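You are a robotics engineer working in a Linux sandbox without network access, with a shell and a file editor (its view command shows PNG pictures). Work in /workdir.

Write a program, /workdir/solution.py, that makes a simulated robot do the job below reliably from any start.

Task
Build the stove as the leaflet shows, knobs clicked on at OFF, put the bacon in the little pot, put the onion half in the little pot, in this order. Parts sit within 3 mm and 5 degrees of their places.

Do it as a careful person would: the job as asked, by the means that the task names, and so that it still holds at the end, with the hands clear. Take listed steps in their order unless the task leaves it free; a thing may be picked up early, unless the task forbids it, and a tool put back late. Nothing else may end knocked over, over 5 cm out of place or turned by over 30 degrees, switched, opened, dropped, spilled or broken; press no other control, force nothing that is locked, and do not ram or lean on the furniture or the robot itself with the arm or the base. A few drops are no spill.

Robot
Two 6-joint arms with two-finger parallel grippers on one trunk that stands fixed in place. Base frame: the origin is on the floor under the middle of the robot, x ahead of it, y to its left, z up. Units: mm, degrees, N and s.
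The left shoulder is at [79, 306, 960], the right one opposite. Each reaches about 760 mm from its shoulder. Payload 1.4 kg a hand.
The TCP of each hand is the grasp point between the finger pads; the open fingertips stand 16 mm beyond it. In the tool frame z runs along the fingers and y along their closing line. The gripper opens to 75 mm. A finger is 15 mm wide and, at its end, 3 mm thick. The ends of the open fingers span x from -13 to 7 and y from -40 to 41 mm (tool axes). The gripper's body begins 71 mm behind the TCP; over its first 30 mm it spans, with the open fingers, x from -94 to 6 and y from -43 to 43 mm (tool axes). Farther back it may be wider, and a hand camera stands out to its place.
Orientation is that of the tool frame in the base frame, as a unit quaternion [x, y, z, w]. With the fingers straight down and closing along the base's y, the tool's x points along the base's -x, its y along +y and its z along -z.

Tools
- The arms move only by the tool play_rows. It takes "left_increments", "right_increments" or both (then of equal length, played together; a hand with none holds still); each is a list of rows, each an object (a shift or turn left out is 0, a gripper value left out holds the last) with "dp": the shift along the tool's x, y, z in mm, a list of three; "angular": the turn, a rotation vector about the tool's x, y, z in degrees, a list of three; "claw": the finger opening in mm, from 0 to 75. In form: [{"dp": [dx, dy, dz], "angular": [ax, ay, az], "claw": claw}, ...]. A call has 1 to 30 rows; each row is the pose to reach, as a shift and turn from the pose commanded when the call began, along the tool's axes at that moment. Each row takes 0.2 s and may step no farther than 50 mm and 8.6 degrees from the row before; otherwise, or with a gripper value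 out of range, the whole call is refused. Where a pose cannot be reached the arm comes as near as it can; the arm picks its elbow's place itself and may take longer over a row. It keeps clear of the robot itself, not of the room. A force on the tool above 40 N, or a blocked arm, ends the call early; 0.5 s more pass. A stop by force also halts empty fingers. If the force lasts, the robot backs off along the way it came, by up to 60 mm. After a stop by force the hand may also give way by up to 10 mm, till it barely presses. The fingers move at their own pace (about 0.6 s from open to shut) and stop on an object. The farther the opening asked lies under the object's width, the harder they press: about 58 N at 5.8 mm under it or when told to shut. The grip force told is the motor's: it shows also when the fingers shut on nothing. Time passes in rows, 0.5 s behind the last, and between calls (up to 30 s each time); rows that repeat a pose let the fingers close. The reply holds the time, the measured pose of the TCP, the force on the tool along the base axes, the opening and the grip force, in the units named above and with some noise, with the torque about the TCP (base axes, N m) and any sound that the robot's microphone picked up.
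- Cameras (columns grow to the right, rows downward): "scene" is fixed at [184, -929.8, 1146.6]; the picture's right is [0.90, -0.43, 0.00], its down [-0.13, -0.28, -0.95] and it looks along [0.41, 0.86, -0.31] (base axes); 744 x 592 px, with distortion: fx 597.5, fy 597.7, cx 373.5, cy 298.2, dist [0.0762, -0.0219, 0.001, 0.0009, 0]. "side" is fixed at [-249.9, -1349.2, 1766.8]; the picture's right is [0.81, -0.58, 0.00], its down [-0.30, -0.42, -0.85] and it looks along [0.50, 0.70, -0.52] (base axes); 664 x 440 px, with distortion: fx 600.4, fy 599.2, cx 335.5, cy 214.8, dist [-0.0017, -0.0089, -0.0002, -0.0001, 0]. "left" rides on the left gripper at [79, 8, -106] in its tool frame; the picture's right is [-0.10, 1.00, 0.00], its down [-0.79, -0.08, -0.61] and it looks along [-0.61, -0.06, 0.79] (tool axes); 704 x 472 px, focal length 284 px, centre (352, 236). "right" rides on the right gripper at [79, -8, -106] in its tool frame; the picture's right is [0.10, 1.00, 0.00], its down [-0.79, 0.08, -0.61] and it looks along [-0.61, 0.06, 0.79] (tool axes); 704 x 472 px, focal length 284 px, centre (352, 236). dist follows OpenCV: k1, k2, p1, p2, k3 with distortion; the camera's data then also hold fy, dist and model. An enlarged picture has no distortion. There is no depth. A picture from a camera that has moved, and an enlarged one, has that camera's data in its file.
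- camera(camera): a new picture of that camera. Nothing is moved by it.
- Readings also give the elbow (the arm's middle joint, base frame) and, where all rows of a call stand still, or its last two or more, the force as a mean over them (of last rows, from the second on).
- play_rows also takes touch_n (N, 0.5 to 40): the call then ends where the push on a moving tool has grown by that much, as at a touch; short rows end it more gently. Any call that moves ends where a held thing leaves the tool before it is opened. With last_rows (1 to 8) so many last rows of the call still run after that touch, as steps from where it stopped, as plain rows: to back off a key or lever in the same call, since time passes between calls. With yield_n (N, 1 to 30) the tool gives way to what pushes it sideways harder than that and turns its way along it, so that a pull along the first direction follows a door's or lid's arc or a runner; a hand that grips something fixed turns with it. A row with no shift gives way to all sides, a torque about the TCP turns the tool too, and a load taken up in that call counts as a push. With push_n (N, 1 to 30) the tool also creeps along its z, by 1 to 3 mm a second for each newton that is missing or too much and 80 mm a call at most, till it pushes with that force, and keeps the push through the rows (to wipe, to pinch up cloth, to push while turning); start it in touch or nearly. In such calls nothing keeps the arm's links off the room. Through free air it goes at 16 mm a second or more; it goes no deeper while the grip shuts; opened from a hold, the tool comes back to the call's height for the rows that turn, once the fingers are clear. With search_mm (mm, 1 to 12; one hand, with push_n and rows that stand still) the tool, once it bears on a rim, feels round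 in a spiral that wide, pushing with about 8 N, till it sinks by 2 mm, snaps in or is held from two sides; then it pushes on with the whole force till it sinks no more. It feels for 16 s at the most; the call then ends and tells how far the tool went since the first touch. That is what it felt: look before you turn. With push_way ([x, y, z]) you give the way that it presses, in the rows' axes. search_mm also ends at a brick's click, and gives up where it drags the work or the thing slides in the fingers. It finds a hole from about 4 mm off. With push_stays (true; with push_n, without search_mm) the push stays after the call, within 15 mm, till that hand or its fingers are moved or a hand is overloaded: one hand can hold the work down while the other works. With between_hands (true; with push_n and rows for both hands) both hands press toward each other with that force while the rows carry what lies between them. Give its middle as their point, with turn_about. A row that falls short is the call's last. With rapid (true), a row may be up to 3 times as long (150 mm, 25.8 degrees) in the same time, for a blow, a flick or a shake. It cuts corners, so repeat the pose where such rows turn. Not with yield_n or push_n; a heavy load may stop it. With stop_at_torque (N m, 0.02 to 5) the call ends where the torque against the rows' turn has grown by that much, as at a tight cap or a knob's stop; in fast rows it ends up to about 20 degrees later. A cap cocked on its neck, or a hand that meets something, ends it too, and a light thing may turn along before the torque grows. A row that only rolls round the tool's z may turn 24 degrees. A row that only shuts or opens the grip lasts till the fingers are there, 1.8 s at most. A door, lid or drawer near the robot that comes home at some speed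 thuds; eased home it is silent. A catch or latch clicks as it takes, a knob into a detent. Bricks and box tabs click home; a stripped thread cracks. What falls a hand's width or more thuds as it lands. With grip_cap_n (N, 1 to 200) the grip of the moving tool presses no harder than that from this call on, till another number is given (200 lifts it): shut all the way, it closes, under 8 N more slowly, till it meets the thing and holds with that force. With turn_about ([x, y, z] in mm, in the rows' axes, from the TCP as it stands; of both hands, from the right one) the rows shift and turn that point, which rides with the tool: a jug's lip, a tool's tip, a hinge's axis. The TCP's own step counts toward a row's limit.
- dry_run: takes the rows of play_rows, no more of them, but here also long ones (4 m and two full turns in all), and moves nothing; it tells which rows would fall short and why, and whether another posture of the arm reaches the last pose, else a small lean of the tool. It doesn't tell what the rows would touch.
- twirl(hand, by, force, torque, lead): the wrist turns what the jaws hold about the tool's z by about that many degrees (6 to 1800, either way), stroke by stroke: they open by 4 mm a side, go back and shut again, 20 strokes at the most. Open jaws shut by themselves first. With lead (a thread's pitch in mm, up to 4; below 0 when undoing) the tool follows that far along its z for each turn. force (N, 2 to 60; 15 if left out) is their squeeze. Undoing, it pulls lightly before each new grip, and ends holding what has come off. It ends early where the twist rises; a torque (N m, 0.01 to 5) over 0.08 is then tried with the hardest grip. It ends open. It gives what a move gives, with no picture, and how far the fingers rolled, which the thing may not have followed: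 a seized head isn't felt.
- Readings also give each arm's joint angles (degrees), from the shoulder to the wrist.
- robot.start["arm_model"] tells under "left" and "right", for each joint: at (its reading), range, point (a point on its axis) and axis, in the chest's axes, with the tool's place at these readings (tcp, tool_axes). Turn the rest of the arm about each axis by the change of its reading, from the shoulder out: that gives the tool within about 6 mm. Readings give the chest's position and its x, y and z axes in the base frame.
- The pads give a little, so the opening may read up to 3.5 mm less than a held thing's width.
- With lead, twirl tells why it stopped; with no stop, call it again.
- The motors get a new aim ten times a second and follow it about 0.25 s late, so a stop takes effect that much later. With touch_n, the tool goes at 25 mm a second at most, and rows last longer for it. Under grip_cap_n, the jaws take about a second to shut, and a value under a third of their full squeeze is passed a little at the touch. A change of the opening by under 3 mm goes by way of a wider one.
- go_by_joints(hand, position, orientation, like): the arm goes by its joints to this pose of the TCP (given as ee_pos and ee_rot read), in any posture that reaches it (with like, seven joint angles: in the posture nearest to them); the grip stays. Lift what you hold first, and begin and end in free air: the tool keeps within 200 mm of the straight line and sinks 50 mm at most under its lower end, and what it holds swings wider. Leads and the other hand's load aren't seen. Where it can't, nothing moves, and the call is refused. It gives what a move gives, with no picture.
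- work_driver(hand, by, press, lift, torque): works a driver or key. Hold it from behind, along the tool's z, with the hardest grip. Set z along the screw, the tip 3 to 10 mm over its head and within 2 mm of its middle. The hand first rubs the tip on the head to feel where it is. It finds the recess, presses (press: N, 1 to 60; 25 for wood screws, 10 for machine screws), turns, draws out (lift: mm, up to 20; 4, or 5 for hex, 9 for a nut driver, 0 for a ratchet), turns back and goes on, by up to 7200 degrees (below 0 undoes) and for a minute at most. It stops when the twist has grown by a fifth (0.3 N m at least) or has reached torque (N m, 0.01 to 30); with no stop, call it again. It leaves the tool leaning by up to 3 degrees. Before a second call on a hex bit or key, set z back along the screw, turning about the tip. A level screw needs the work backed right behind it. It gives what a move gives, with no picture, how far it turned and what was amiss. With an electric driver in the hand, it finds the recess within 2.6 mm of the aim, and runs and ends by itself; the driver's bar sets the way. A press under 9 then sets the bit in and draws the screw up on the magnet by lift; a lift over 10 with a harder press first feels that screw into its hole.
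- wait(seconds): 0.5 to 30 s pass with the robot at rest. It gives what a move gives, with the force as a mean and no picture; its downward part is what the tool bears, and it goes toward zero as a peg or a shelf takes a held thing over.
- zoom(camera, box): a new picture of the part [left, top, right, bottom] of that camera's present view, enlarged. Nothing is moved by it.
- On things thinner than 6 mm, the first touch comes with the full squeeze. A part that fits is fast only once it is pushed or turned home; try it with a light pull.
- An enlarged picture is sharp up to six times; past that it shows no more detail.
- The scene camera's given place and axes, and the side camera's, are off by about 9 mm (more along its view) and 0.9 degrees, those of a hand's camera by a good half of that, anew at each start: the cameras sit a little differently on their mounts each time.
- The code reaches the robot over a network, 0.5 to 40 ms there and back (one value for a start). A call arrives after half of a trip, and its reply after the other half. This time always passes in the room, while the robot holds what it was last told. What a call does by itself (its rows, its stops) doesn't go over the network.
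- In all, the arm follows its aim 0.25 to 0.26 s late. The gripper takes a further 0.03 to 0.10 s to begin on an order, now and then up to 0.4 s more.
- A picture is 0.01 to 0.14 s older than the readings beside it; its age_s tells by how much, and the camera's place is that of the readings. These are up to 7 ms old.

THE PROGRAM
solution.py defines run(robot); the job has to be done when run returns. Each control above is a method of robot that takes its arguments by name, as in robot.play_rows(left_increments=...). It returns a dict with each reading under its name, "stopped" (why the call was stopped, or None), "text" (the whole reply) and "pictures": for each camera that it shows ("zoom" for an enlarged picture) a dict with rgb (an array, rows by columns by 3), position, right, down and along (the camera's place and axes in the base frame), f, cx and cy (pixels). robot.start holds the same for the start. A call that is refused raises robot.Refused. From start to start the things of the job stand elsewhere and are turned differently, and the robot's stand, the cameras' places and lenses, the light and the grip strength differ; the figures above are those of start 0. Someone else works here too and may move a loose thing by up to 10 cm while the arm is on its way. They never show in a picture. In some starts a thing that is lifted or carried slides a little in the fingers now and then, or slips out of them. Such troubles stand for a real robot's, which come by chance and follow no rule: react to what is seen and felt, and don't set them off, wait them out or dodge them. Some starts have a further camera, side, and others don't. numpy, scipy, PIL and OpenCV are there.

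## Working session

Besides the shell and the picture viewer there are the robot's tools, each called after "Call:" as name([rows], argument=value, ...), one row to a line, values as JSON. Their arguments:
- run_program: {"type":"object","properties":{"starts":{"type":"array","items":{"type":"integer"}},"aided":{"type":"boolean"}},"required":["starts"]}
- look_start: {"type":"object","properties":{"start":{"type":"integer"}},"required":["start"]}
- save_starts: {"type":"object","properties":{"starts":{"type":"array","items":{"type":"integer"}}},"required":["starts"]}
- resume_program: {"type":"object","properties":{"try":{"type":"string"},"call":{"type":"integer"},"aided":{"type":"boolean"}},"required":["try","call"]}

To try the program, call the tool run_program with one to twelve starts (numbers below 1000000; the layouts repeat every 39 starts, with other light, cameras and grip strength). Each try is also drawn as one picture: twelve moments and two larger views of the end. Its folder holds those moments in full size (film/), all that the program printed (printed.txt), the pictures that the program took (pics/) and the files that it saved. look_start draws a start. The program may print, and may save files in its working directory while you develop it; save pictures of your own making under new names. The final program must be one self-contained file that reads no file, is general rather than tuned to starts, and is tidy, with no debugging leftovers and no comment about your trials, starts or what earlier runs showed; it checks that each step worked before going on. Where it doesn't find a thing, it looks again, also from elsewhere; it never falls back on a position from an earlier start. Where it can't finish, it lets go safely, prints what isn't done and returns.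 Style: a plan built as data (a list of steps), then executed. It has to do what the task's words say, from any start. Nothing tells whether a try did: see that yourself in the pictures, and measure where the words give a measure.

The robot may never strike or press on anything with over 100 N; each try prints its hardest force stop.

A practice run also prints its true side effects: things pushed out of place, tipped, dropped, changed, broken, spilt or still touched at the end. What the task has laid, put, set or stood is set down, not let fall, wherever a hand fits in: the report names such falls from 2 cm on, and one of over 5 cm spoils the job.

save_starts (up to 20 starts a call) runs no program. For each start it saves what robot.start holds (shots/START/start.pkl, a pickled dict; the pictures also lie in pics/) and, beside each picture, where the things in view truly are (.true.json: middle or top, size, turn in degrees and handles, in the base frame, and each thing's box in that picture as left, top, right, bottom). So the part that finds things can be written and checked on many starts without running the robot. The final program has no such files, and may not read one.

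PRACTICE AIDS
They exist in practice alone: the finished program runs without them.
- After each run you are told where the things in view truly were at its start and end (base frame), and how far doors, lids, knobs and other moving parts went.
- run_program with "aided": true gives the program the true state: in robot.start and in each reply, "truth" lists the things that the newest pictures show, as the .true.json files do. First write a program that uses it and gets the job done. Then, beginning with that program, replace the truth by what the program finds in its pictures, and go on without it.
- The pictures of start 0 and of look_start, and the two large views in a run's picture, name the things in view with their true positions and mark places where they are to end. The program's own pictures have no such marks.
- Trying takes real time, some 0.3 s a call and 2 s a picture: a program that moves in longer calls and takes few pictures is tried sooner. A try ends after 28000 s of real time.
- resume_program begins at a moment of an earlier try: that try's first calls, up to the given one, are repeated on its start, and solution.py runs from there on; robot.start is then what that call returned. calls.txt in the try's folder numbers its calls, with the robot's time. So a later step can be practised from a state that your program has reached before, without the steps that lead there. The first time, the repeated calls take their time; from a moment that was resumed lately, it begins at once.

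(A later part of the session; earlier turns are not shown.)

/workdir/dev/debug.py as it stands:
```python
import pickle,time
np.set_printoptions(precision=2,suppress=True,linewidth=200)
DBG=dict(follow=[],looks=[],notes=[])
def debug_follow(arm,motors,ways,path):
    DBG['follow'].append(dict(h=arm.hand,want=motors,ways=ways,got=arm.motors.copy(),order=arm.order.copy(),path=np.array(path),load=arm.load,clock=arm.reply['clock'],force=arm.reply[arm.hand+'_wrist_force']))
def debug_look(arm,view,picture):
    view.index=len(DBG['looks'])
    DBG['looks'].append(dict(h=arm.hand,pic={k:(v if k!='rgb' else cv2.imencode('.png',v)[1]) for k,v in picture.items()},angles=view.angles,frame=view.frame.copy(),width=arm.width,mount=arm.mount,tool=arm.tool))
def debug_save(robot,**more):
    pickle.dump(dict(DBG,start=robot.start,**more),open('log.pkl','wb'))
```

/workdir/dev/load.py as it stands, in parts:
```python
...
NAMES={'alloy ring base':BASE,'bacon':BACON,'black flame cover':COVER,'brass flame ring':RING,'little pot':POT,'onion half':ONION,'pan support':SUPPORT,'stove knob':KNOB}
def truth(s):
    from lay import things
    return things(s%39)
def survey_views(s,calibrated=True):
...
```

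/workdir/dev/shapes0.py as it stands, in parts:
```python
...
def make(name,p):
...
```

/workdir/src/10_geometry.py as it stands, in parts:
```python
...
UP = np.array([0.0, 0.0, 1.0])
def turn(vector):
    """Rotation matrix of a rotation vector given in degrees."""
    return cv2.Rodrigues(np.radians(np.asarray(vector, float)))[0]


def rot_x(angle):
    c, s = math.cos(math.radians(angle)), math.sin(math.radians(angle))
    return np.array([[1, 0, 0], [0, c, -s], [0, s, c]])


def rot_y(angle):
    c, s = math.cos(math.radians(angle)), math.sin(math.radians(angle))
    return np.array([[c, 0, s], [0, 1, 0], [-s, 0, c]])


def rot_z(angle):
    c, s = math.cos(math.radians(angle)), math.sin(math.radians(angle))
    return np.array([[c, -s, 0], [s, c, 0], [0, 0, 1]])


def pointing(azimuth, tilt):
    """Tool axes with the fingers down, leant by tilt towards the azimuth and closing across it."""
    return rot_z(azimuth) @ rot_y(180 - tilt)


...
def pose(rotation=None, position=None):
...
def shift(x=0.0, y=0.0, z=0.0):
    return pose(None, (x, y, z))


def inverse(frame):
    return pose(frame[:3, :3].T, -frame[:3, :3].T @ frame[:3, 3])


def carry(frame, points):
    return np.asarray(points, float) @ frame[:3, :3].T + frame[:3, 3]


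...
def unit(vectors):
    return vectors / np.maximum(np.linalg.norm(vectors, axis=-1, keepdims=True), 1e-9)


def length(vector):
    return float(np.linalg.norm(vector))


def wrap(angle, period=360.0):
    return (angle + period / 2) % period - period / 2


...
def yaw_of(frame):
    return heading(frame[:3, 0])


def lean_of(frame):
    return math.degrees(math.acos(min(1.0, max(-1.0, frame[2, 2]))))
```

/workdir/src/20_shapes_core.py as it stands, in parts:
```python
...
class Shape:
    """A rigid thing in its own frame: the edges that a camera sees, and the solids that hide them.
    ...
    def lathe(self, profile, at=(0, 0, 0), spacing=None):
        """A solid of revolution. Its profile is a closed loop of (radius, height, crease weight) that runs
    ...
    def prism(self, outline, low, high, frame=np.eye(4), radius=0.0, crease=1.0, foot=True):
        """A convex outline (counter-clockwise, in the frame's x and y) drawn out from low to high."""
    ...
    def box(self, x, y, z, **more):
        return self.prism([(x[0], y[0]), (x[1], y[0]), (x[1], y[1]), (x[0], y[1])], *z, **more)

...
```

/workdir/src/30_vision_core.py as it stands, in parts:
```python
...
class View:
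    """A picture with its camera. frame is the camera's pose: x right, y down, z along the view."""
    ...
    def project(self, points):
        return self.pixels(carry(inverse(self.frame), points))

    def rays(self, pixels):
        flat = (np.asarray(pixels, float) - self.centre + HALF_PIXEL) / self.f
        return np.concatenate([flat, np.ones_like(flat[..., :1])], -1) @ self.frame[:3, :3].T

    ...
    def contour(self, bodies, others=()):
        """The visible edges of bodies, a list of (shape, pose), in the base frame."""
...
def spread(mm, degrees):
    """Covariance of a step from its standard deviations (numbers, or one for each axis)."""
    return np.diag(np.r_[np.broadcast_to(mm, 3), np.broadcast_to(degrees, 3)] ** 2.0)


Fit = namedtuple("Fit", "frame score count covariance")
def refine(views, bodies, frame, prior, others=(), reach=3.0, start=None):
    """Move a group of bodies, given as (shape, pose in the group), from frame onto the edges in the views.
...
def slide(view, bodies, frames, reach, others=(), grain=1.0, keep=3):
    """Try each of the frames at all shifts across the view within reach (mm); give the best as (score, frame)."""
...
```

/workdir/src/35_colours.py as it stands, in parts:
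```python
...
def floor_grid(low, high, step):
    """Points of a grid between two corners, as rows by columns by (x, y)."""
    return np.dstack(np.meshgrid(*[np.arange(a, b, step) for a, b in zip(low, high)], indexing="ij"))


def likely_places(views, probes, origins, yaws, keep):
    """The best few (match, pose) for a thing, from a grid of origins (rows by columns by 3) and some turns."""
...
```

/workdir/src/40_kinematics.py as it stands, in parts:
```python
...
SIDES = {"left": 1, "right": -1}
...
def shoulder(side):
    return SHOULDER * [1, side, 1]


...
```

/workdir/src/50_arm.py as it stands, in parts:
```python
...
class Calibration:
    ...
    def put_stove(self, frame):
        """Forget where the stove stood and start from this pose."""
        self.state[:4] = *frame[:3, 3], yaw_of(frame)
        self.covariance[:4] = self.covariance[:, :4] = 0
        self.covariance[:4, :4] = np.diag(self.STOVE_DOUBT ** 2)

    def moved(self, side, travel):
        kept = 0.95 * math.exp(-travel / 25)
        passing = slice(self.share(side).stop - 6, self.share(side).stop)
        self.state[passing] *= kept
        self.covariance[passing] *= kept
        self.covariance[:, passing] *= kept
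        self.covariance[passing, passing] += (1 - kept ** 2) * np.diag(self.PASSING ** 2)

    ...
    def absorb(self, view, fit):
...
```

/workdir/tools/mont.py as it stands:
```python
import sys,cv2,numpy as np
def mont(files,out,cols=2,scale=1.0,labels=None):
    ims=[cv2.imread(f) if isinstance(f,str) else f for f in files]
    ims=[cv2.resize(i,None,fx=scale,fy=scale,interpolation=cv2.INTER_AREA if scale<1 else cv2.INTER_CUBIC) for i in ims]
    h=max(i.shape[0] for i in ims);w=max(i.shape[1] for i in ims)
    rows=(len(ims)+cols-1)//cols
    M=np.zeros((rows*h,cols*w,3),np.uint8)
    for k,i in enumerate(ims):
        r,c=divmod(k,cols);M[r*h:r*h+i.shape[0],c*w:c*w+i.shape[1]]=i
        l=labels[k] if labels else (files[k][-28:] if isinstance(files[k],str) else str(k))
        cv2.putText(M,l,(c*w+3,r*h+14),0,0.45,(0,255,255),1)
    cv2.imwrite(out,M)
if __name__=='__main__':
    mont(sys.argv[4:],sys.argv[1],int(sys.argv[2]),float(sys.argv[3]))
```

View /workdir/view/a.png

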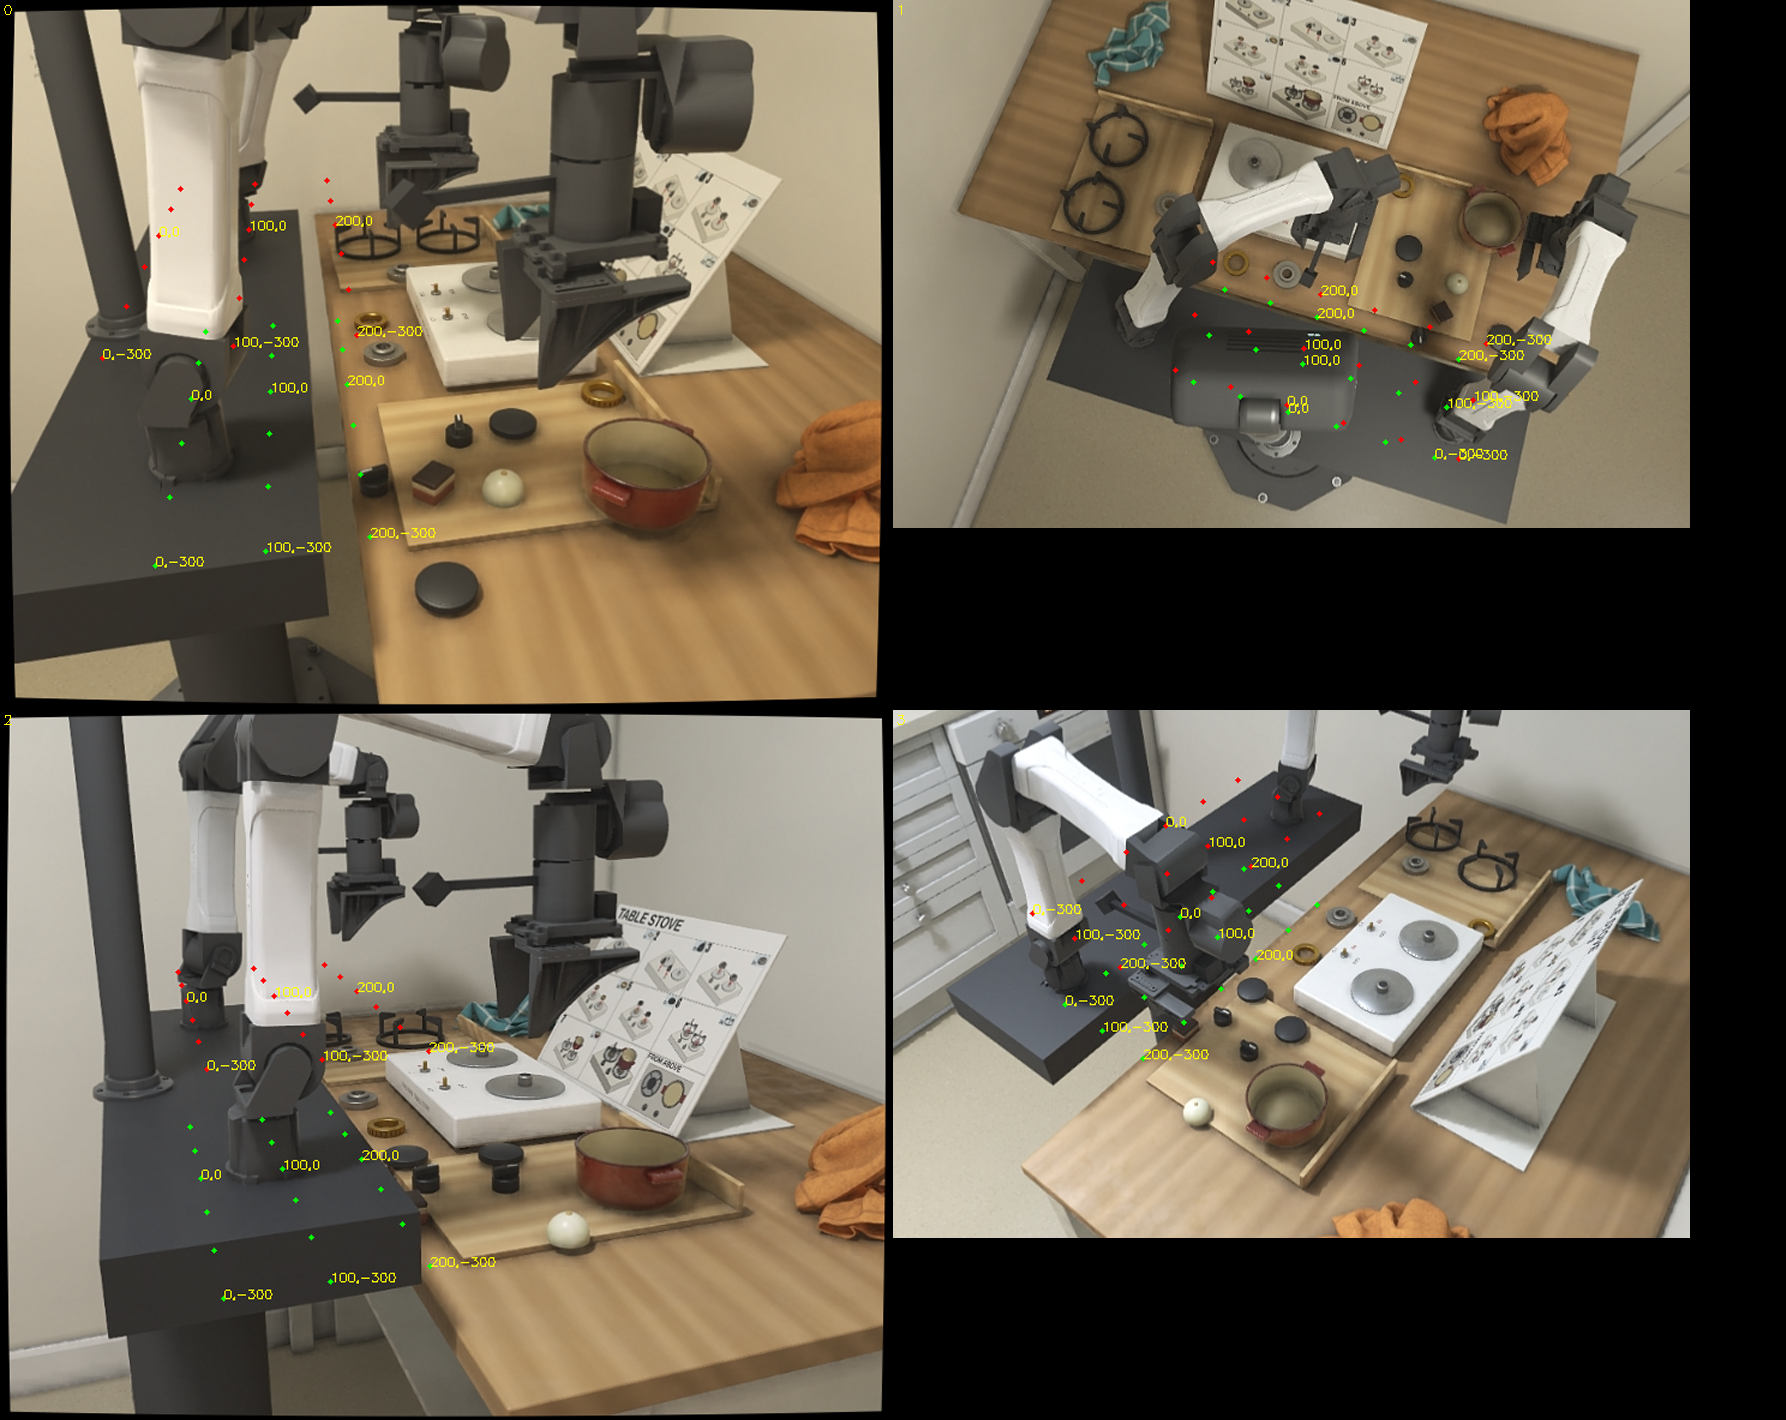

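```bash
cd /workdir && python - <<'E'
exec(open('/workdir/dev/load.py').read())
def V(s,c): return View(pickle.load(open(f'shots/{s}/start.pkl','rb'))['pictures'][c])
def tri(obs):
    A=np.zeros((3,3));b=np.zeros(3)
    for v,p in obs:
        d=unit(v.rays(np.array(p)/1.2)); M=np.eye(3)-np.outer(d,d); A+=M; b+=M@v.frame[:3,3]
    x=np.linalg.solve(A,b); return x,[np.round(v.project(x)*1.2-p,1) for v,p in obs]
a,b,c,d=V(16,'scene'),V(16,'side'),V(12,'scene'),V(12,'side')
print('front right top',tri([(a,(322,552)),(b,(635,407)),(c,(420,498)),(d,(160,347))]))
print('front left top',tri([(a,(298,211)),(d,(468,93))]))
print('front right bottom',tri([(a,(328,614)),(c,(421,572)),(d,(161,374))]))
print('back right top',tri([(b,(613,523)),(c,(100,552)),(d,(54,275))]))
print('leaflet top right',tri([(a,(781,180)),(b,(534,23)),(c,(787,226)),(d,(658,310))]))
print('leaflet foot right',tri([(a,(626,372)),(b,(499,147)),(c,(683,429)),(d,(519,394))]))
print('leaflet foot left',tri([(b,(313,91)),(c,(537,353))]))
print('cam cube',tri([(c,(431,178)),(d,(213,195))]))
print('lump',tri([(c,(668,100)),(d,(352,200))]))
S=pickle.load(open(f'shots/12/start.pkl','rb')); print(S['right_ee_pos'],S['right_ee_rot'])
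print([t for t in truth(16)+truth(12) if 'board' in t['name'] or 'table st' in t['name']])
E
```

```text
front right top (array([ 150.19, -424.19,  848.87]), [array([-8.3, -4. ]), array([ 2.5, -9.3]), array([-3.9, 15.9]), array([-3.1, -5.6])])
front left top (array([153.04, 421.63, 852.62]), [array([-0.1, -0.2]), array([0.1, 0.2])])
front right bottom (array([ 155.45, -438.15,  795.87]), [array([-0.7, -2.1]), array([6.6, 7.1]), array([-0.8, -4.1])])
back right top (array([ -85.53, -432.67,  855.67]), [array([2.3, 6. ]), array([10.5,  1.6]), array([ 3.7, -2. ])])
leaflet top right (array([ 754.66,  -52.83, 1003.1 ]), [array([ 9.2, -3.8]), array([3.8, 0.4]), array([-13.7,   5. ]), array([4.2, 0. ])])
leaflet foot right (array([601.9 , -67.9 , 739.54]), [array([25.,  8.]), array([6.5, 5.9]), array([-17.6,   4.6]), array([  8.8, -16.6])])
leaflet foot left (array([618.17, 387.68, 731.76]), [array([-1.4,  2.3]), array([ 3.2, -1.1])])
cam cube (array([ 207.62, -305.95, 1100.63]), [array([7.5, 9.3]), array([-2.8, -7.4])])
lump (array([ 440.08, -284.31, 1178.17]), [array([-3.9, -4.7]), array([1.3, 5.1])])
[309.5, -288.4, 979.3] [-0.003, 1.0, 0.005, 0.0]
[{'name': 'little pot board', 'centre': [400.0, -190.0, 759.0], 'size': [260.0, 320.0, 39.0], 'yaw': -90.0, 'tilt': 0, 'foot_top_z': [740.0, 779.0], 'box': [60, 82, 332, 306]}, {'name': 'table stove', 'centre': [435.0, 125.0, 775.0], 'size': [330.0, 210.0, 71.0], 'yaw': -90.0, 'tilt': 0, 'foot_top_z': [740.0, 811.0], 'box': [318, 132, 621, 298]}, {'name': 'stove grate board', 'centre': [400.0, 440.0, 759.0], 'size': [260.0, 320.0, 39.0], 'yaw': -90.0, 'tilt': 0, 'foot_top_z': [740.0, 779.0], 'box': [255, 32, 517, 296]}, {'name': 'table stove', 'centre': [435.0, 125.0, 775.0], 'size': [330.0, 210.0, 71.0], 'yaw': -90.0, 'tilt': 0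, 'foot_top_z': [740.0, 811.0], 'box': [0, 152, 281, 309]}]
```

```bash
cd /workdir && cat > src/25_things.py <<'E'
# ---------------------------------------------------------------- the things of the job

# What the hand has to keep clear of: a rounded rectangle (or only its wall), solid from its top downward.
Block = namedtuple("Block", "frame top half radius wall", defaults=((0.0, 0.0), 0.0, 0.0))

# A way to hold a part: at which azimuths, how wide it is there, how high the fingertips stand on it, and
# where the pads lie along and across the tool's azimuth.
Way = namedtuple("Way", "azimuths width tips outward aside", defaults=(0.0, 0.0))

# All tool poses round a part and their costs, by azimuth and variant, with each variant's width.
Holds = namedtuple("Holds", "poses costs widths")

# A kind of part. Its frame lies in the middle of its underside, and it looks the same after a turn by
# period (0 if round). Its weight and the squeeze that it bears are in N.
Kind = namedtuple("Kind", "name shape blocks radius height period weight squeeze holds colours")

HOME = np.eye(4)
AZIMUTHS, ALL_ROUND = range(0, 360, 5), range(0, 360, 10)
TILTS = (-20, -10, 0, 8, 16, 22, 28, 33, 37, 41, 44, 47, 50, 53)
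STOVE_HEIGHT, STOVE_HALF = 52.0, (165.0, 105.0)
BURNERS, STEMS = ((-82.0, 28.0), (82.0, 28.0)), ((-45.0, -76.0), (45.0, -76.0))
BOARD_HALF, BOARD_HEIGHT, BOARD_WALL = (160.0, 130.0), 9.0, (10.0, 39.0)
POT_FLOOR, POT_FLOOR_RADIUS = 4.0, 55.8
FIRM, GENTLE = 200, 14


def holds(*ways):
    poses, costs, widths = [], [], []
    for way, tilt in itertools.product(ways, TILTS):
        for rank, tip in enumerate(way.tips):
            axes = pointing(0, tilt)
            height = tip + 5.5 * math.cos(math.radians(tilt)) + 6.0 * abs(math.sin(math.radians(tilt)))
            tool = pose(axes, [way.outward, way.aside, height] - 10.5 * axes[:, 2])
            poses.append([pose(rot_z(azimuth)) @ tool for azimuth in AZIMUTHS])
            costs.append(np.where(np.isin(AZIMUTHS, way.azimuths), 2.0 * rank + ((tilt - 10) / 22) ** 2, np.inf))
            widths.append(way.width)
    return Holds(np.swapaxes(poses, 0, 1), np.transpose(costs), np.array(widths))


def circle(radius, height, count=12):
    angles = (np.arange(count) + 0.5) * 2 * math.pi / count
    return np.c_[radius * np.cos(angles), radius * np.sin(angles), np.full(count, height)]


def rectangle(x, y, height):
    """Points along the sides of a rectangle of these half lengths."""
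    marks = np.linspace(-0.85, 0.85, 5)
    return np.array([(a * x, b * y, height) for k in marks for end in (-1, 1) for a, b in ((k, end), (end, k))])


def stove_shape():
    shape = Shape(5).box((-165, 165), (-104.8, 104.8), (-45, 0), radius=4, crease=0, foot=False)
    for x, y in BURNERS:
        shape.lathe([(0, 0, -1), (54.9, 0, 0.5), (54.9, 3.6, 0.3), (53.1, 4.9, 0), (0, 4.9, -1)], (x, y, 0), 3)
        shape.lathe([(0, 4.9, -1), (9.9, 4.9, 0), (9.9, 17, 0.5), (7.2, 19.2, 1), (0, 19.2, -1)], (x, y, 0), 1.5)
    for x, y in STEMS:
        shape.lathe([(0, 0, -1), (7.9, 0, 1), (7.9, 3, 1), (2.9, 3, -1), (2.9, 14.9, 0), (2, 16, 0), (0, 16, -1)],
                    (x, y, 0), 1.5)
    return shape


def board_shape():
    (x, y), (thickness, height) = BOARD_HALF, BOARD_WALL
    return Shape(6).box((-x, x), (-y, y), (0, BOARD_HEIGHT)).box((x - thickness, x), (-y, y), (0, height), foot=False)


def knob_kind():
    shape = Shape(1.5).lathe([(0, 0, -1), (16, 0, 1), (16, 13.9, 0.5), (14.7, 15.6, 0.5), (0, 15.6, -1)])
    shape.box((-4.1, 4.1), (-15.25, 15.25), (13.6, 26.9), radius=1.2, crease=0.2, foot=False)
    pointer = [(-1.5, 1.9, 26.9), (1.5, 1.9, 26.9), (1.5, 14.2, 26.9), (-1.5, 14.2, 26.9)]
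    for i in range(4):
        shape.line(pointer[i - 1], pointer[i], UP, UP, crease=2, spacing=1)
    return Kind("knob", shape, [Block(HOME, 27, radius=16)], 16, 27, 360, 0.2, FIRM, holds(Way(ALL_ROUND, 32, (4, 7))),
                [(circle(10, 13), "black brown"), (circle(27, 12), "not black")])


def base_kind():
    shape = Shape(2).lathe([(10.4, 0, -1), (28.5, 0, 0.5), (28.5, 11, 1), (16.2, 11, 0.7), (16.2, 16.2, 1),
                            (14.8, 18, 1), (10.4, 18, 1)])
    return Kind("alloy base", shape, [Block(HOME, 18, radius=28.5)], 28.5, 18, 0, 0.6, FIRM,
                holds(Way(ALL_ROUND, 57, (3, 5))), [(circle(22, 11), "grey white"), (circle(39, 9), "not grey white")])


def ring_kind():
    shape = Shape(2).lathe([(16.6, 0, 0.5), (25, 0, 0.5), (25, 11.35, 0.5), (24.6, 12, 0.5), (17.5, 12, 1),
                            (16.6, 10.9, 1)])
    return Kind("brass ring", shape, [Block(HOME, 12, radius=25.5)], 25.5, 12, 0, 0.8, FIRM,
                holds(Way(ALL_ROUND, 50, (3, 5))), [(circle(21, 9), "brass"), (circle(36, 8), "not brass")])


def cover_kind():
    shape = Shape(2).lathe([(0, 0, -1), (15, 0, -1), (15, 4.5, -1), (28, 4.5, 1), (28, 11.25, 0.5),
                            (27.7, 12.5, 0.3), (0, 14, -1)])
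    return Kind("black cover", shape, [Block(HOME, 14, radius=28)], 28, 14, 0, 1.0, FIRM,
                holds(Way(ALL_ROUND, 56, (3, 5))), [(circle(21, 12), "black grey"), (circle(39, 10), "not black grey")])


def support_kind():
    shape, blocks = Shape(3).lathe([(55.7, 0, 0), (62.5, 0, 0), (62.5, 6.7, 0.2), (55.7, 6.7, 0.2)]), []
    diagonals = (45, 135, 225, 315)
    for angle in diagonals:
        upright = pose(rot_z(angle) @ rot_x(90))
        shape.prism([(55.9, 6.7), (62, 6.7), (62, 49.4), (55.9, 49.4)], -3.2, 3.2, upright, 0.5, 0)
        shape.prism([(30.8, 42.6), (56.9, 33.3), (56.9, 49.4), (30.8, 49.4)], -3.2, 3.2, upright, 0.5, 0)
        blocks.append(Block(pose(rot_z(angle)) @ shift(46.4), 50, (15.6, 3.2)))
    blocks.append(Block(HOME, 7, radius=59.1, wall=3.4))
    return Kind("pan support", shape, blocks, 62.5, 50, 90, 2.0, FIRM,
                holds(Way(diagonals, 6.4, (31,), outward=-53), Way(diagonals, 6.4, (31,), outward=50)),
                [(circle(59, 4, 24), "black brown"), (circle(74, 4), "not black"), (circle(42, 4), "not black")])


def pot_kind():
    shape = Shape(4).lathe([(0, 0, -1), (54.8, 0, 0), (58.8, 8.1, 0), (60.2, 51.8, -1), (61.2, 52.3, 0),
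                            (61.2, 54.3, 0), (60.2, 54.8, 0), (58.3, 53.8, 1.5), (55.8, 4, -1), (0, 4, -1)])
    blocks = [Block(HOME, 55, radius=59, wall=2.2), Block(HOME, POT_FLOOR, radius=59)]
    for angle in (0, 180):
        shape.box((56, 78), (-17.4, 17.4), (41, 49.3), frame=pose(rot_z(angle)), radius=2, crease=0)
        blocks.append(Block(pose(rot_z(angle)) @ shift(69), 49.3, (9, 17.4)))
    off_handles = [azimuth for azimuth in AZIMUTHS if abs(wrap(azimuth, 180)) <= 50]
    return Kind("little pot", shape, blocks, 61, 55, 180, 3.0, FIRM,
                holds(*[Way(off_handles, 3.5, (38,), aside=aside) for aside in (-59.3, 59.3)]),
                [(circle(46, 54), "cream board grey"), (circle(59, 25, 24), "red")])


def bacon_kind(lying):
    """The piece of bacon, lying as this rotation turns it."""
    x, y, height = np.abs(lying @ [38, 30, 27])
    shape = Shape(1.5)
    for layer in ((-13.5, 0.0), (0.0, 7.5), (7.5, 13.5)):
        shape.box((-19, 19), (-15, 15), layer, frame=pose(lying, UP * height / 2), radius=1.0, crease=0.4)
    tips = (height / 2 - 5, height - 11)
    return Kind("bacon", shape, [Block(HOME, height, (x / 2, y / 2))], math.hypot(x, y) / 2, height,
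                180 if lying[2, 2] > 0.5 else 360, 0.3, GENTLE, holds(Way((0, 180), y, tips), Way((90, 270), x, tips)),
                [(circle(10, 22), "brown red black grey"), (circle(36, 14), "not brown red black grey")])


def onion_kind():
    dome = [(22 * math.cos(a), 4.5 + 23.7 * math.sin(a), 0) for a in np.radians(range(0, 90, 12))]
    shape = Shape(2).lathe([(0, 0, -1), (21, 0, 1), *dome, (3.5, 28.2, 1), (0, 28.2, -1)])
    return Kind("onion half", shape, [Block(HOME, 28, radius=22)], 22, 28, 0, 0.3, GENTLE,
                holds(Way(ALL_ROUND, 44, (2.5, 4.5))),
                [(circle(13, 15), "white cream grey"), (circle(33, 12), "not white cream grey")])


STOVE, BOARD = stove_shape(), board_shape()
STOVE_BLOCKS = [Block(HOME, 0, STOVE_HALF)] + [
    Block(shift(*at), top, radius=radius) for places, tiers in ((BURNERS, ((55, 5), (10, 19))), (STEMS, ((8, 3), (4, 16))))
    for at in places for radius, top in tiers]
STOVE_COLOURS = [(rectangle(150, 92, 0), "white grey"), (rectangle(200, 140, 0), "not white")] + [
    (circle(38, 5, 6) + [*at, 0], "not board table") for at in BURNERS]
BOARD_BLOCKS = [Block(HOME, BOARD_HEIGHT, BOARD_HALF),
                Block(shift(BOARD_HALF[0] - BOARD_WALL[0] / 2), BOARD_WALL[1], (BOARD_WALL[0] / 2, BOARD_HALF[1]))]
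BOARD_COLOURS = [(rectangle(145, 118, BOARD_HEIGHT), "board"), (rectangle(175, 145, 0), "not board")]
KNOB, BASE, RING, COVER, SUPPORT, POT, ONION = (
    make() for make in (knob_kind, base_kind, ring_kind, cover_kind, support_kind, pot_kind, onion_kind))
BACON, BACON_ON_SIDE, BACON_ON_END = (bacon_kind(lying) for lying in (np.eye(3), rot_x(90), rot_y(90)))

# The parts on the table, each with its ways of lying and its number, the easiest to tell first.
PARTS = (((POT,), 1), ((RING,), 2), ((SUPPORT,), 2), ((BASE,), 2), ((COVER,), 2), ((KNOB,), 2), ((ONION,), 1),
         ((BACON, BACON_ON_SIDE, BACON_ON_END), 1))


E
cat > src/55_scene.py <<'E'
# ---------------------------------------------------------------- what stands where

ROBOT_BLOCKS = [Block(shift(30), 862, (125, 430), 10)] + [
    Block(pose(None, shoulder(side)), 100, radius=60) for side in SIDES.values()]
WORKTOP = 740.0
FAR = (3000.0, 3000.0)


class Thing:
    """A part: loose, with its pose in the base frame, or built in, with its pose on the stove."""

    def __init__(self, kind, frame):
        self.kind, self.frame = kind, frame


def beside(block, points):
    """How far points lie outside a block's outline, and how high above its top."""
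    local = carry(inverse(block.frame), points)
    outside = np.abs(local[..., :2]) - block.half
    distance = np.linalg.norm(np.maximum(outside, 0), axis=-1) + np.minimum(outside.max(-1), 0) - block.radius
    return np.abs(distance) - block.wall if block.wall else distance, local[..., 2] - block.top


def placed(blocks, frame):
    return [block._replace(frame=frame @ block.frame) for block in blocks]


def gaps(blocks, tools, points, enough=30.0):
    """The gap between each block and points (with their padding) that ride with each of the tool poses."""
    world = points[:, :3] @ tools[:, :3, :3].transpose(0, 2, 1) + tools[:, None, :3, 3]
    result = np.full((len(blocks), len(tools)), enough)
    x, y, z = world.transpose(2, 0, 1).astype(np.float32)
    margin = (points[:, 3] + enough).astype(np.float32)
    for row, block in zip(result, blocks):
        (a, b, c), (cx, cy, cz) = block.frame[:3, 2].tolist(), block.frame[:3, 3].tolist()
        size = math.hypot(*block.half) + block.radius + block.wall + margin + 40 * math.hypot(a, b)
        near = ((np.abs(x - cx) < size) & (np.abs(y - cy) < size)
                & (a * x + b * y + c * z < a * cx + b * cy + c * cz + block.top + margin))
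        which, point = np.nonzero(near)
        np.minimum.at(row, which, np.maximum(*beside(block, world[which, point])) - points[point, 3])
    return result


class Scene:
    """All that the robot knows of the table."""

    def __init__(self, calibration):
        self.calibration, self.boards, self.loose, self.built = calibration, [], [], []

    @property
    def stove(self):
        return self.calibration.stove

    @property
    def table(self):
        return self.stove[2, 3] - STOVE_HEIGHT

    def things(self, without=None):
        """Kind and pose in the base frame of each part."""
        return ([(thing.kind, thing.frame) for thing in self.loose if thing is not without]
                + [(thing.kind, self.stove @ thing.frame) for thing in self.built if thing is not without])

    def bodies(self, without=None):
        return [(kind.shape, frame) for kind, frame in self.things(without)]

    def extent(self):
        """Two corners of the part of the table that the stove and the boards take up."""
        corners = np.vstack([carry(self.stove, rectangle(*STOVE_HALF, 0))]
                            + [carry(board, rectangle(*BOARD_HALF, 0)) for board in self.boards])
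        return corners.min(0)[:2], corners.max(0)[:2]

    def blocks(self, without=None):
        """All obstacles. The hand stays in front of the leaflet and the clutter, and near the boards."""
        low, high = self.extent()
        blocks = ROBOT_BLOCKS + placed(STOVE_BLOCKS, self.stove) + [
            Block(HOME, self.table, FAR),
            Block(pose(rot_y(-63), (high[0] + 25, 0, self.table)), 0, FAR),
            Block(pose(rot_x(90), (0, high[1] + 170, 0)), 0, FAR),
            Block(pose(rot_x(-90), (0, low[1] - 300, 0)), 0, FAR)]
        for board in self.boards:
            blocks += placed(BOARD_BLOCKS, board)
        for kind, frame in self.things(without):
            blocks += placed(kind.blocks, frame)
        return blocks

    def ledges(self):
        return [block for board in self.boards for block in placed(BOARD_BLOCKS[:1], board)] + placed(
            STOVE_BLOCKS[:1], self.stove)

    def grounded(self, places):
        """Points on the surface at these places (x, y)."""
        points = np.concatenate([places, np.full_like(places[..., :1], self.table)], -1)
        for ledge in self.ledges():
            points[..., 2] = np.where(beside(ledge, points)[0] < 0, ledge.frame[2, 3] + ledge.top, points[..., 2])
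        return points

    def rests(self, kind, place, yaw):
        """The poses in which a part may lie about there: flat, or leaning on a board's edge."""
        round_about = self.grounded(place[:2] + circle(10, 0)[:, :2])
        frames = [pose(rot_z(yaw), (*place[:2], level)) for level in np.unique(round_about[:, 2])]
        for ledge in self.ledges()[:-1]:
            distance, *steps = beside(ledge, np.r_[place[:2], 0] + np.eye(4, 3, -1)[:3])[0]
            if -8 < distance < kind.radius + 3:
                lean = math.asin(BOARD_HEIGHT / (kind.radius + max(distance, 2)))
                axis = np.cross(UP, unit(np.r_[np.array(steps) - distance, 0]))
                frames.append(pose(turn(axis * math.degrees(lean)) @ rot_z(yaw),
                                   (*place[:2], self.table + kind.radius * math.sin(lean))))
        return frames

    def free_spots(self, thing):
        """Flat places between and on the boards where a part can be set down for a while."""
        low, high = self.extent()
        radius = thing.kind.radius
        spots = self.grounded(floor_grid(low + [radius - 35, radius], high - radius, 30).reshape(-1, 2))
        rim = self.grounded(spots[:, None, :2] + circle(radius + 6, 0)[:, :2])
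        free = (np.ptp(rim[..., 2], axis=1) < 1) & (spots[:, 2] < self.table + 2 * BOARD_HEIGHT)
        for block in self.blocks(thing):
            distance, height = beside(block, spots)
            free &= (distance > radius + (14 if thing.kind is not POT else 26)) | (height > -1) | (
                (height > -BOARD_HEIGHT - 1) & (distance > radius + 6))
        return spots[free]


E
cat > src/60_seeing.py <<'E'
# ---------------------------------------------------------------- finding things in pictures

GOOD_FIT = 0.45


def best_fit(fits):
    return max(fits, key=lambda fit: fit.score, default=Fit(HOME, 0.0, 0, None))


def find_stove(view, others=()):
    """The best fit of the stove anywhere within reach."""
    places = floor_grid((250, -500), (800, 700), 16)
    origins = np.dstack([places, np.full(places.shape[:2], WORKTOP + STOVE_HEIGHT)])
    fits, bodies = [], [(STOVE, HOME)]
    for _, frame in likely_places([view], STOVE_COLOURS, origins, range(0, 180, 12), 3):
        turned = [frame @ pose(rot_z(yaw + half)) for yaw in (-12, -6, 0, 6, 12) for half in (0, 180)]
        fits += [refine([view], bodies, start, spread(15, 4), others, reach=8)
                 for _, start in slide(view, bodies, turned, 50, others, grain=3, keep=3)]
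    return best_fit(fit for fit in fits if fit.count > 100)


def fit_stove(scene, view, others=()):
    """The stove near where it is expected in the view."""
    doubt, bodies = np.sqrt(np.diag(scene.calibration.doubt(view))), [(STOVE, HOME)]
    prior = spread(np.minimum(3 * doubt[:3] + 1, 20), np.minimum(3 * doubt[3:] + 0.4, 5))
    others = [*scene.bodies(), *others]
    starts = slide(view, bodies, [scene.stove], min(45, 4 * doubt[:3].max() + 6), others, grain=2, keep=2)
    fits = [refine([view], bodies, scene.stove, prior, others, 6 if doubt[:3].max() > 3 else 3, start)
            for _, start in starts]
    return best_fit(fit for fit in fits if fit.count > 40)


def find_boards(scene, views):
    """The poses of the two boards."""
    places = floor_grid(scene.stove[:2, 3] - [250, 700], scene.stove[:2, 3] + [250, 700], 8)
    origins = np.dstack([places, np.full(places.shape[:2], scene.table)])
    fits, bodies, others = [], [(BOARD, HOME)], [(STOVE, scene.stove)]
    for _, frame in likely_places(views, BOARD_COLOURS, origins, [0], 6):
        fits.append(refine(views, bodies, frame, spread((15, 15, 0.5), (0.1, 0.1, 3)), others, reach=10))
    boards = []
    for fit in sorted(fits, key=lambda fit: -fit.score):
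        if fit.score > 0.2 and all(length(fit.frame[:3, 3] - board[:3, 3]) > 250 for board in boards):
            boards.append(fit.frame)
    debug_note("boards", [(fit.score, fit.frame[:3, 3], yaw_of(fit.frame)) for fit in fits])  #DBG
    return boards[:2]


def fit_part(scene, views, kind, frames, reach, others, keep=4):
    """The best fit of a part that rests as one of the frames does, within reach (mm) of there."""
    view, bodies, fits = views[0], [(kind.shape, HOME)], []
    eye = view.frame[:3, 3]
    for _, start in slide(view, bodies, frames, reach, others, grain=1.5, keep=keep):
        height = min(frames, key=lambda frame: np.abs(frame - start)[:3, :3].sum())[2, 3]
        place = eye + (start[:3, 3] - eye) * (height - eye[2]) / (start[2, 3] - eye[2])
        for rest in scene.rests(kind, place, yaw_of(start)):
            if abs(lean_of(rest) - lean_of(start)) < 16:
                place = eye + (start[:3, 3] - eye) * (rest[2, 3] - eye[2]) / (start[2, 3] - eye[2])
                lean, slack = (6.0, 3.0) if lean_of(rest) > 1 else (0.6, 1.0)
                prior = spread((6, 6, slack), (lean, lean, 12 if kind.period else lean))
                fit = refine(views, bodies, pose(rest[:3, :3], place), prior, others, reach=2.5)
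                fits.append(fit._replace(score=fit.score - 0.002 * lean))
    return best_fit(fits)


def clearest_views(views, kind, place, others):
    """The few views that show most of a part at that place, the best first."""
    def worth(view):
        return len(view.contour([(kind.shape, pose(None, place))], others)) / length(view.frame[:3, 3] - place)

    ranked = sorted(((worth(view), view) for view in views), key=lambda pair: -pair[0])
    return [view for value, view in ranked[:3] if value > 0.4 * ranked[0][0]]


def find_parts(scene, views, kinds, count):
    """Add up to count more parts of these kinds to the scene, where no known thing is; give the new ones."""
    low, high = scene.extent()
    origins = scene.grounded(floor_grid(low - [110, 230], high + [0, 170], 5))
    found, things = [], []
    for match, frame in likely_places(views, kinds[0].colours, origins, [0], 14):
        place = frame[:3, 3]
        if len(found) > count + 1 or match < 0.1 or overlaps(scene.things(), kinds[0], frame):
            continue
        others = [(STOVE, scene.stove)] + [body for body in scene.bodies() if length(body[1][:3, 3] - place) < 220]
        clear = clearest_views(views, kinds[0], place, others)
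        for kind in kinds if clear else ():
            yaws = range(0, kind.period, 15 if kind.radius < 40 else 8) or [0]
            frames = [rest for yaw in yaws for rest in scene.rests(kind, place, yaw)]
            fit = fit_part(scene, clear, kind, frames, 14, others, keep=4 if kind.period else 2)
            found.append((fit.score + 0.2 * match, fit.score, Thing(kind, fit.frame)))
            debug_note("candidate", kind.name, place, match, fit.score, fit.frame[:3, 3], lean_of(fit.frame), yaw_of(fit.frame))  #DBG
    for _, score, thing in sorted(found, key=lambda entry: -entry[0]):
        if len(things) < count and score > 0.36 and not overlaps(scene.things(), thing.kind, thing.frame):
            things.append(thing)
            scene.loose.append(thing)
    return things


def overlaps(things, kind, frame):
    return any(length((place[:3, 3] - frame[:3, 3])[:2]) < 0.75 * (other.radius + kind.radius) for other, place in things)


E
cat >> dev/debug.py <<'E'
def debug_note(*what):
    def fmt(x):
        if isinstance(x,(float,np.floating)): return '%.2f'%x
        if isinstance(x,(list,tuple)): return '('+' '.join(fmt(y) for y in x)+')'
        return str(x)
    line=' '.join(fmt(x) for x in what); DBG['notes'].append(line)
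    if DBG.get('echo'): print(line)
    if DBG.get('file'): DBG['file'].write(line+'\n'); DBG['file'].flush()
E
cat > dev/t_find.py <<'E'
exec(open('/workdir/dev/load.py').read())
DBG['echo']='v' in sys.argv
for s in [int(a) for a in sys.argv[1:] if a.isdigit()]:
    cal,arms,V=survey_views(s,False); scene=Scene(cal); t0=time.time()
    first=True
    for arm in arms.values():
        vs=[v for v in V if v.arm is arm]
        fits=[find_stove(v) for v in vs[:5]]
        print(' ',arm.hand,['%.2f/%d/%d'%(f.score,f.count,yaw_of(f.frame)) for f in fits],end='')
        k=int(np.argmax([(f.score-.3)*f.count**.5 for f in fits]))
        if first: cal.put_stove(fits[k].frame); first=False
        cal.absorb(vs[k],fits[k])
        for v in vs:
            if v is vs[k]: continue
            cal.moved(arm.side,1000); arm.place(v); f=fit_stove(scene,v); print(' %.2f'%f.score,end='')
            if f.score>GOOD_FIT: cal.absorb(v,f)
        cal.moved(arm.side,1000); print()
    for v in V: v.arm.place(v)
    t1=time.time()
    T=truth(s); st=[t for t in T if t['name']=='table stove'][0]; M=pose(rot_z(st['yaw']),(*st['centre'][:2],792))@inverse(cal.stove)
    scene.boards=find_boards(scene,V); t2=time.time()
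    print('START',s,'stove',cal.state[:4],st['centre'],st['yaw'],'boards',[(carry(M,b[:3,3]).round(),round(yaw_of(M@b),1)) for b in scene.boards],[(t['centre'][:2],t['yaw']+90) for t in T if 'board' in t['name']])
    for kinds,n in PARTS: find_parts(scene,V,kinds,n)
    out=[]
    for t in T:
        if t['name'] in NAMES:
            k=NAMES[t['name']]; c=[th for th in scene.loose if th.kind.name==k.name]
            if not c: out.append(k.name+' MISSING'); continue
            d=[carry(M@th.frame,[0,0,th.kind.height/2])-t['centre'] for th in c]; i=int(np.argmin([length(x) for x in d])); f=M@c[i].frame
            out.append('%s %s%.0f/%.0f L%.0f/%d%s'%(k.name[:9],'BAD ' if length(d[i])>7 else '',length(d[i][:2]),d[i][2],lean_of(f),t['tilt'],' y%.0f'%wrap(yaw_of(f)-t['yaw'],k.period) if k.period else ''))
    print('   ',' | '.join(out),'| %.0f %.0f %.0f s'%(t1-t0,t2-t1,time.time()-t2))
E
python dev/t_find.py 0 v
```

```text
  left ['0.09/605/-91', '0.72/614/-89', '0.08/728/-93', '0.51/544/-89', '0.76/652/-89'] 0.76 0.72 0.71 0.77 0.12 0.74
  right ['0.07/541/-63', '0.67/704/-84', '0.14/573/-84', '0.17/684/93', '0.70/505/-84'] 0.00 0.65 0.61 0.70 0.67 0.69
boards ((0.50 [617.16 388.14 738.22] -0.11) (0.33 [568.75 388.19 738.06] -0.15) (0.43 [ 615.88 -242.76  737.91] -0.07) (0.24 [668.02 387.94 738.52] -0.18) (0.20 [ 711.12 -242.53  737.26] 0.10) (0.31 [ 569.65 -242.59  737.37] -0.03))
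START 0 stove [648.22  73.25 790.54 -88.  ] [632.0, 75.0, 775.0] -88.0 boards [(array([601., 390., 740.]), -0.1), (array([ 600., -241.,  739.]), -0.1)] [([600.0, 390.0], 0.0)]
candidate little pot [ 720.74 -392.93  738.54] 0.39 0.46 [ 708.28 -379.13  748.53] 9.69 138.84
candidate little pot [ 650.74 -442.93  738.54] 0.20 0.09 [ 645.09 -433.17  739.97] 0.02 28.63
candidate little pot [ 660.74 -462.93  738.54] 0.19 0.08 [ 657.42 -459.08  737.46] 1.09 98.57
candidate brass ring [480.74 -67.93 738.54] 0.85 0.48 [481.44 -64.33 738.34] 2.46 -0.01
candidate brass ring [470.74  82.07 738.54] 0.84 0.49 [472.32  79.97 738.91] 1.18 -0.00
candidate brass ring [450.74 -87.93 738.54] 0.31 0.08 [433.7  -91.26 746.77] 8.73 0.64
candidate brass ring [ 475.74 -102.93  738.54] 0.27 0.12 [ 477.4  -121.76  739.08] 0.20 0.00
candidate pan support [495.74 447.07 747.22] 0.74 0.57 [494.54 446.82 749.76] 0.85 21.36
candidate pan support [690.74 447.07 747.22] 0.52 0.49 [686.2  443.06 748.56] 0.22 45.07
candidate pan support [ 495.74 -302.93  746.91] 0.25 0.11 [ 496.78 -319.35  745.86] 1.02 59.73
candidate pan support [595.74 502.07 747.22] 0.24 0.11 [599.34 509.39 745.98] 0.47 33.26
candidate alloy base [500.74 307.07 747.22] 0.83 0.56 [502.48 303.45 747.52] 0.89 -0.00
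candidate alloy base [480.74 207.07 738.54] 0.71 0.53 [483.08 208.15 738.78] 1.09 -0.00
candidate alloy base [375.74 377.07 738.54] 0.45 0.05 [375.64 376.34 739.22] 0.17 -0.00
candidate alloy base [375.74 337.07 738.54] 0.44 0.05 [379.48 338.96 738.25] 0.04 0.00
candidate black cover [ 620.74 -152.93  746.91] 0.79 0.48 [ 621.92 -155.22  746.42] 1.34 -0.01
candidate black cover [ 510.74 -142.93  746.91] 0.72 0.52 [ 514.87 -146.94  746.97] 1.51 0.01
candidate black cover [ 370.74 -282.93  738.54] 0.43 0.14 [ 384.05 -291.05  741.64] 0.40 -0.00
candidate black cover [685.74 167.07 790.54] 0.42 0.16 [683.07 171.71 788.49] 0.25 0.00
candidate knob [ 535.74 -262.93  746.91] 0.89 0.48 [ 541.02 -264.05  746.44] 0.83 14.29
candidate knob [ 460.74 -247.93  746.91] 0.86 0.49 [ 464.45 -247.56  746.28] 0.27 17.53
candidate knob [ 430.74 -317.93  738.54] 0.63 0.13 [ 428.36 -321.59  740.89] 0.51 157.46
candidate knob [555.74 437.07 747.22] 0.59 0.25 [544.74 439.85 749.22] 0.52 18.19
candidate onion half [ 555.74 -367.93  746.91] 0.87 0.61 [ 554.84 -366.35  747.74] 0.40 0.00
candidate onion half [385.74 302.07 738.54] 0.43 0.07 [379.67 300.35 738.66] 0.10 0.00
candidate onion half [ 375.74 -337.93  738.54] 0.42 0.09 [ 384.05 -333.42  736.89] 0.26 0.00
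candidate bacon [ 430.74 -317.93  738.54] 0.78 0.51 [ 436.81 -316.72  740.33] 19.62 13.60
candidate bacon [ 430.74 -317.93  738.54] 0.78 0.23 [ 433.02 -328.72  747.09] 6.43 101.46
candidate bacon [ 430.74 -317.93  738.54] 0.78 0.23 [ 431.81 -318.92  735.98] 1.43 14.90
    alloy bas 1/0 L1/0 | alloy bas 1/-0 L1/0 | bacon 0/-3 L20/14 y-0 | black cov 1/-1 L2/0 | black cov 1/-1 L1/0 | brass rin 0/0 L1/0 | brass rin 0/-0 L2/0 | little po 3/1 L10/10 y-0 | onion hal 3/0 L0/0 | pan suppo 0/2 L1/0 y0 | pan suppo 3/1 L0/0 y0 | knob 1/-1 L0/0 y5 | knob 1/-1 L1/0 y5 | 8 2 10 s
```

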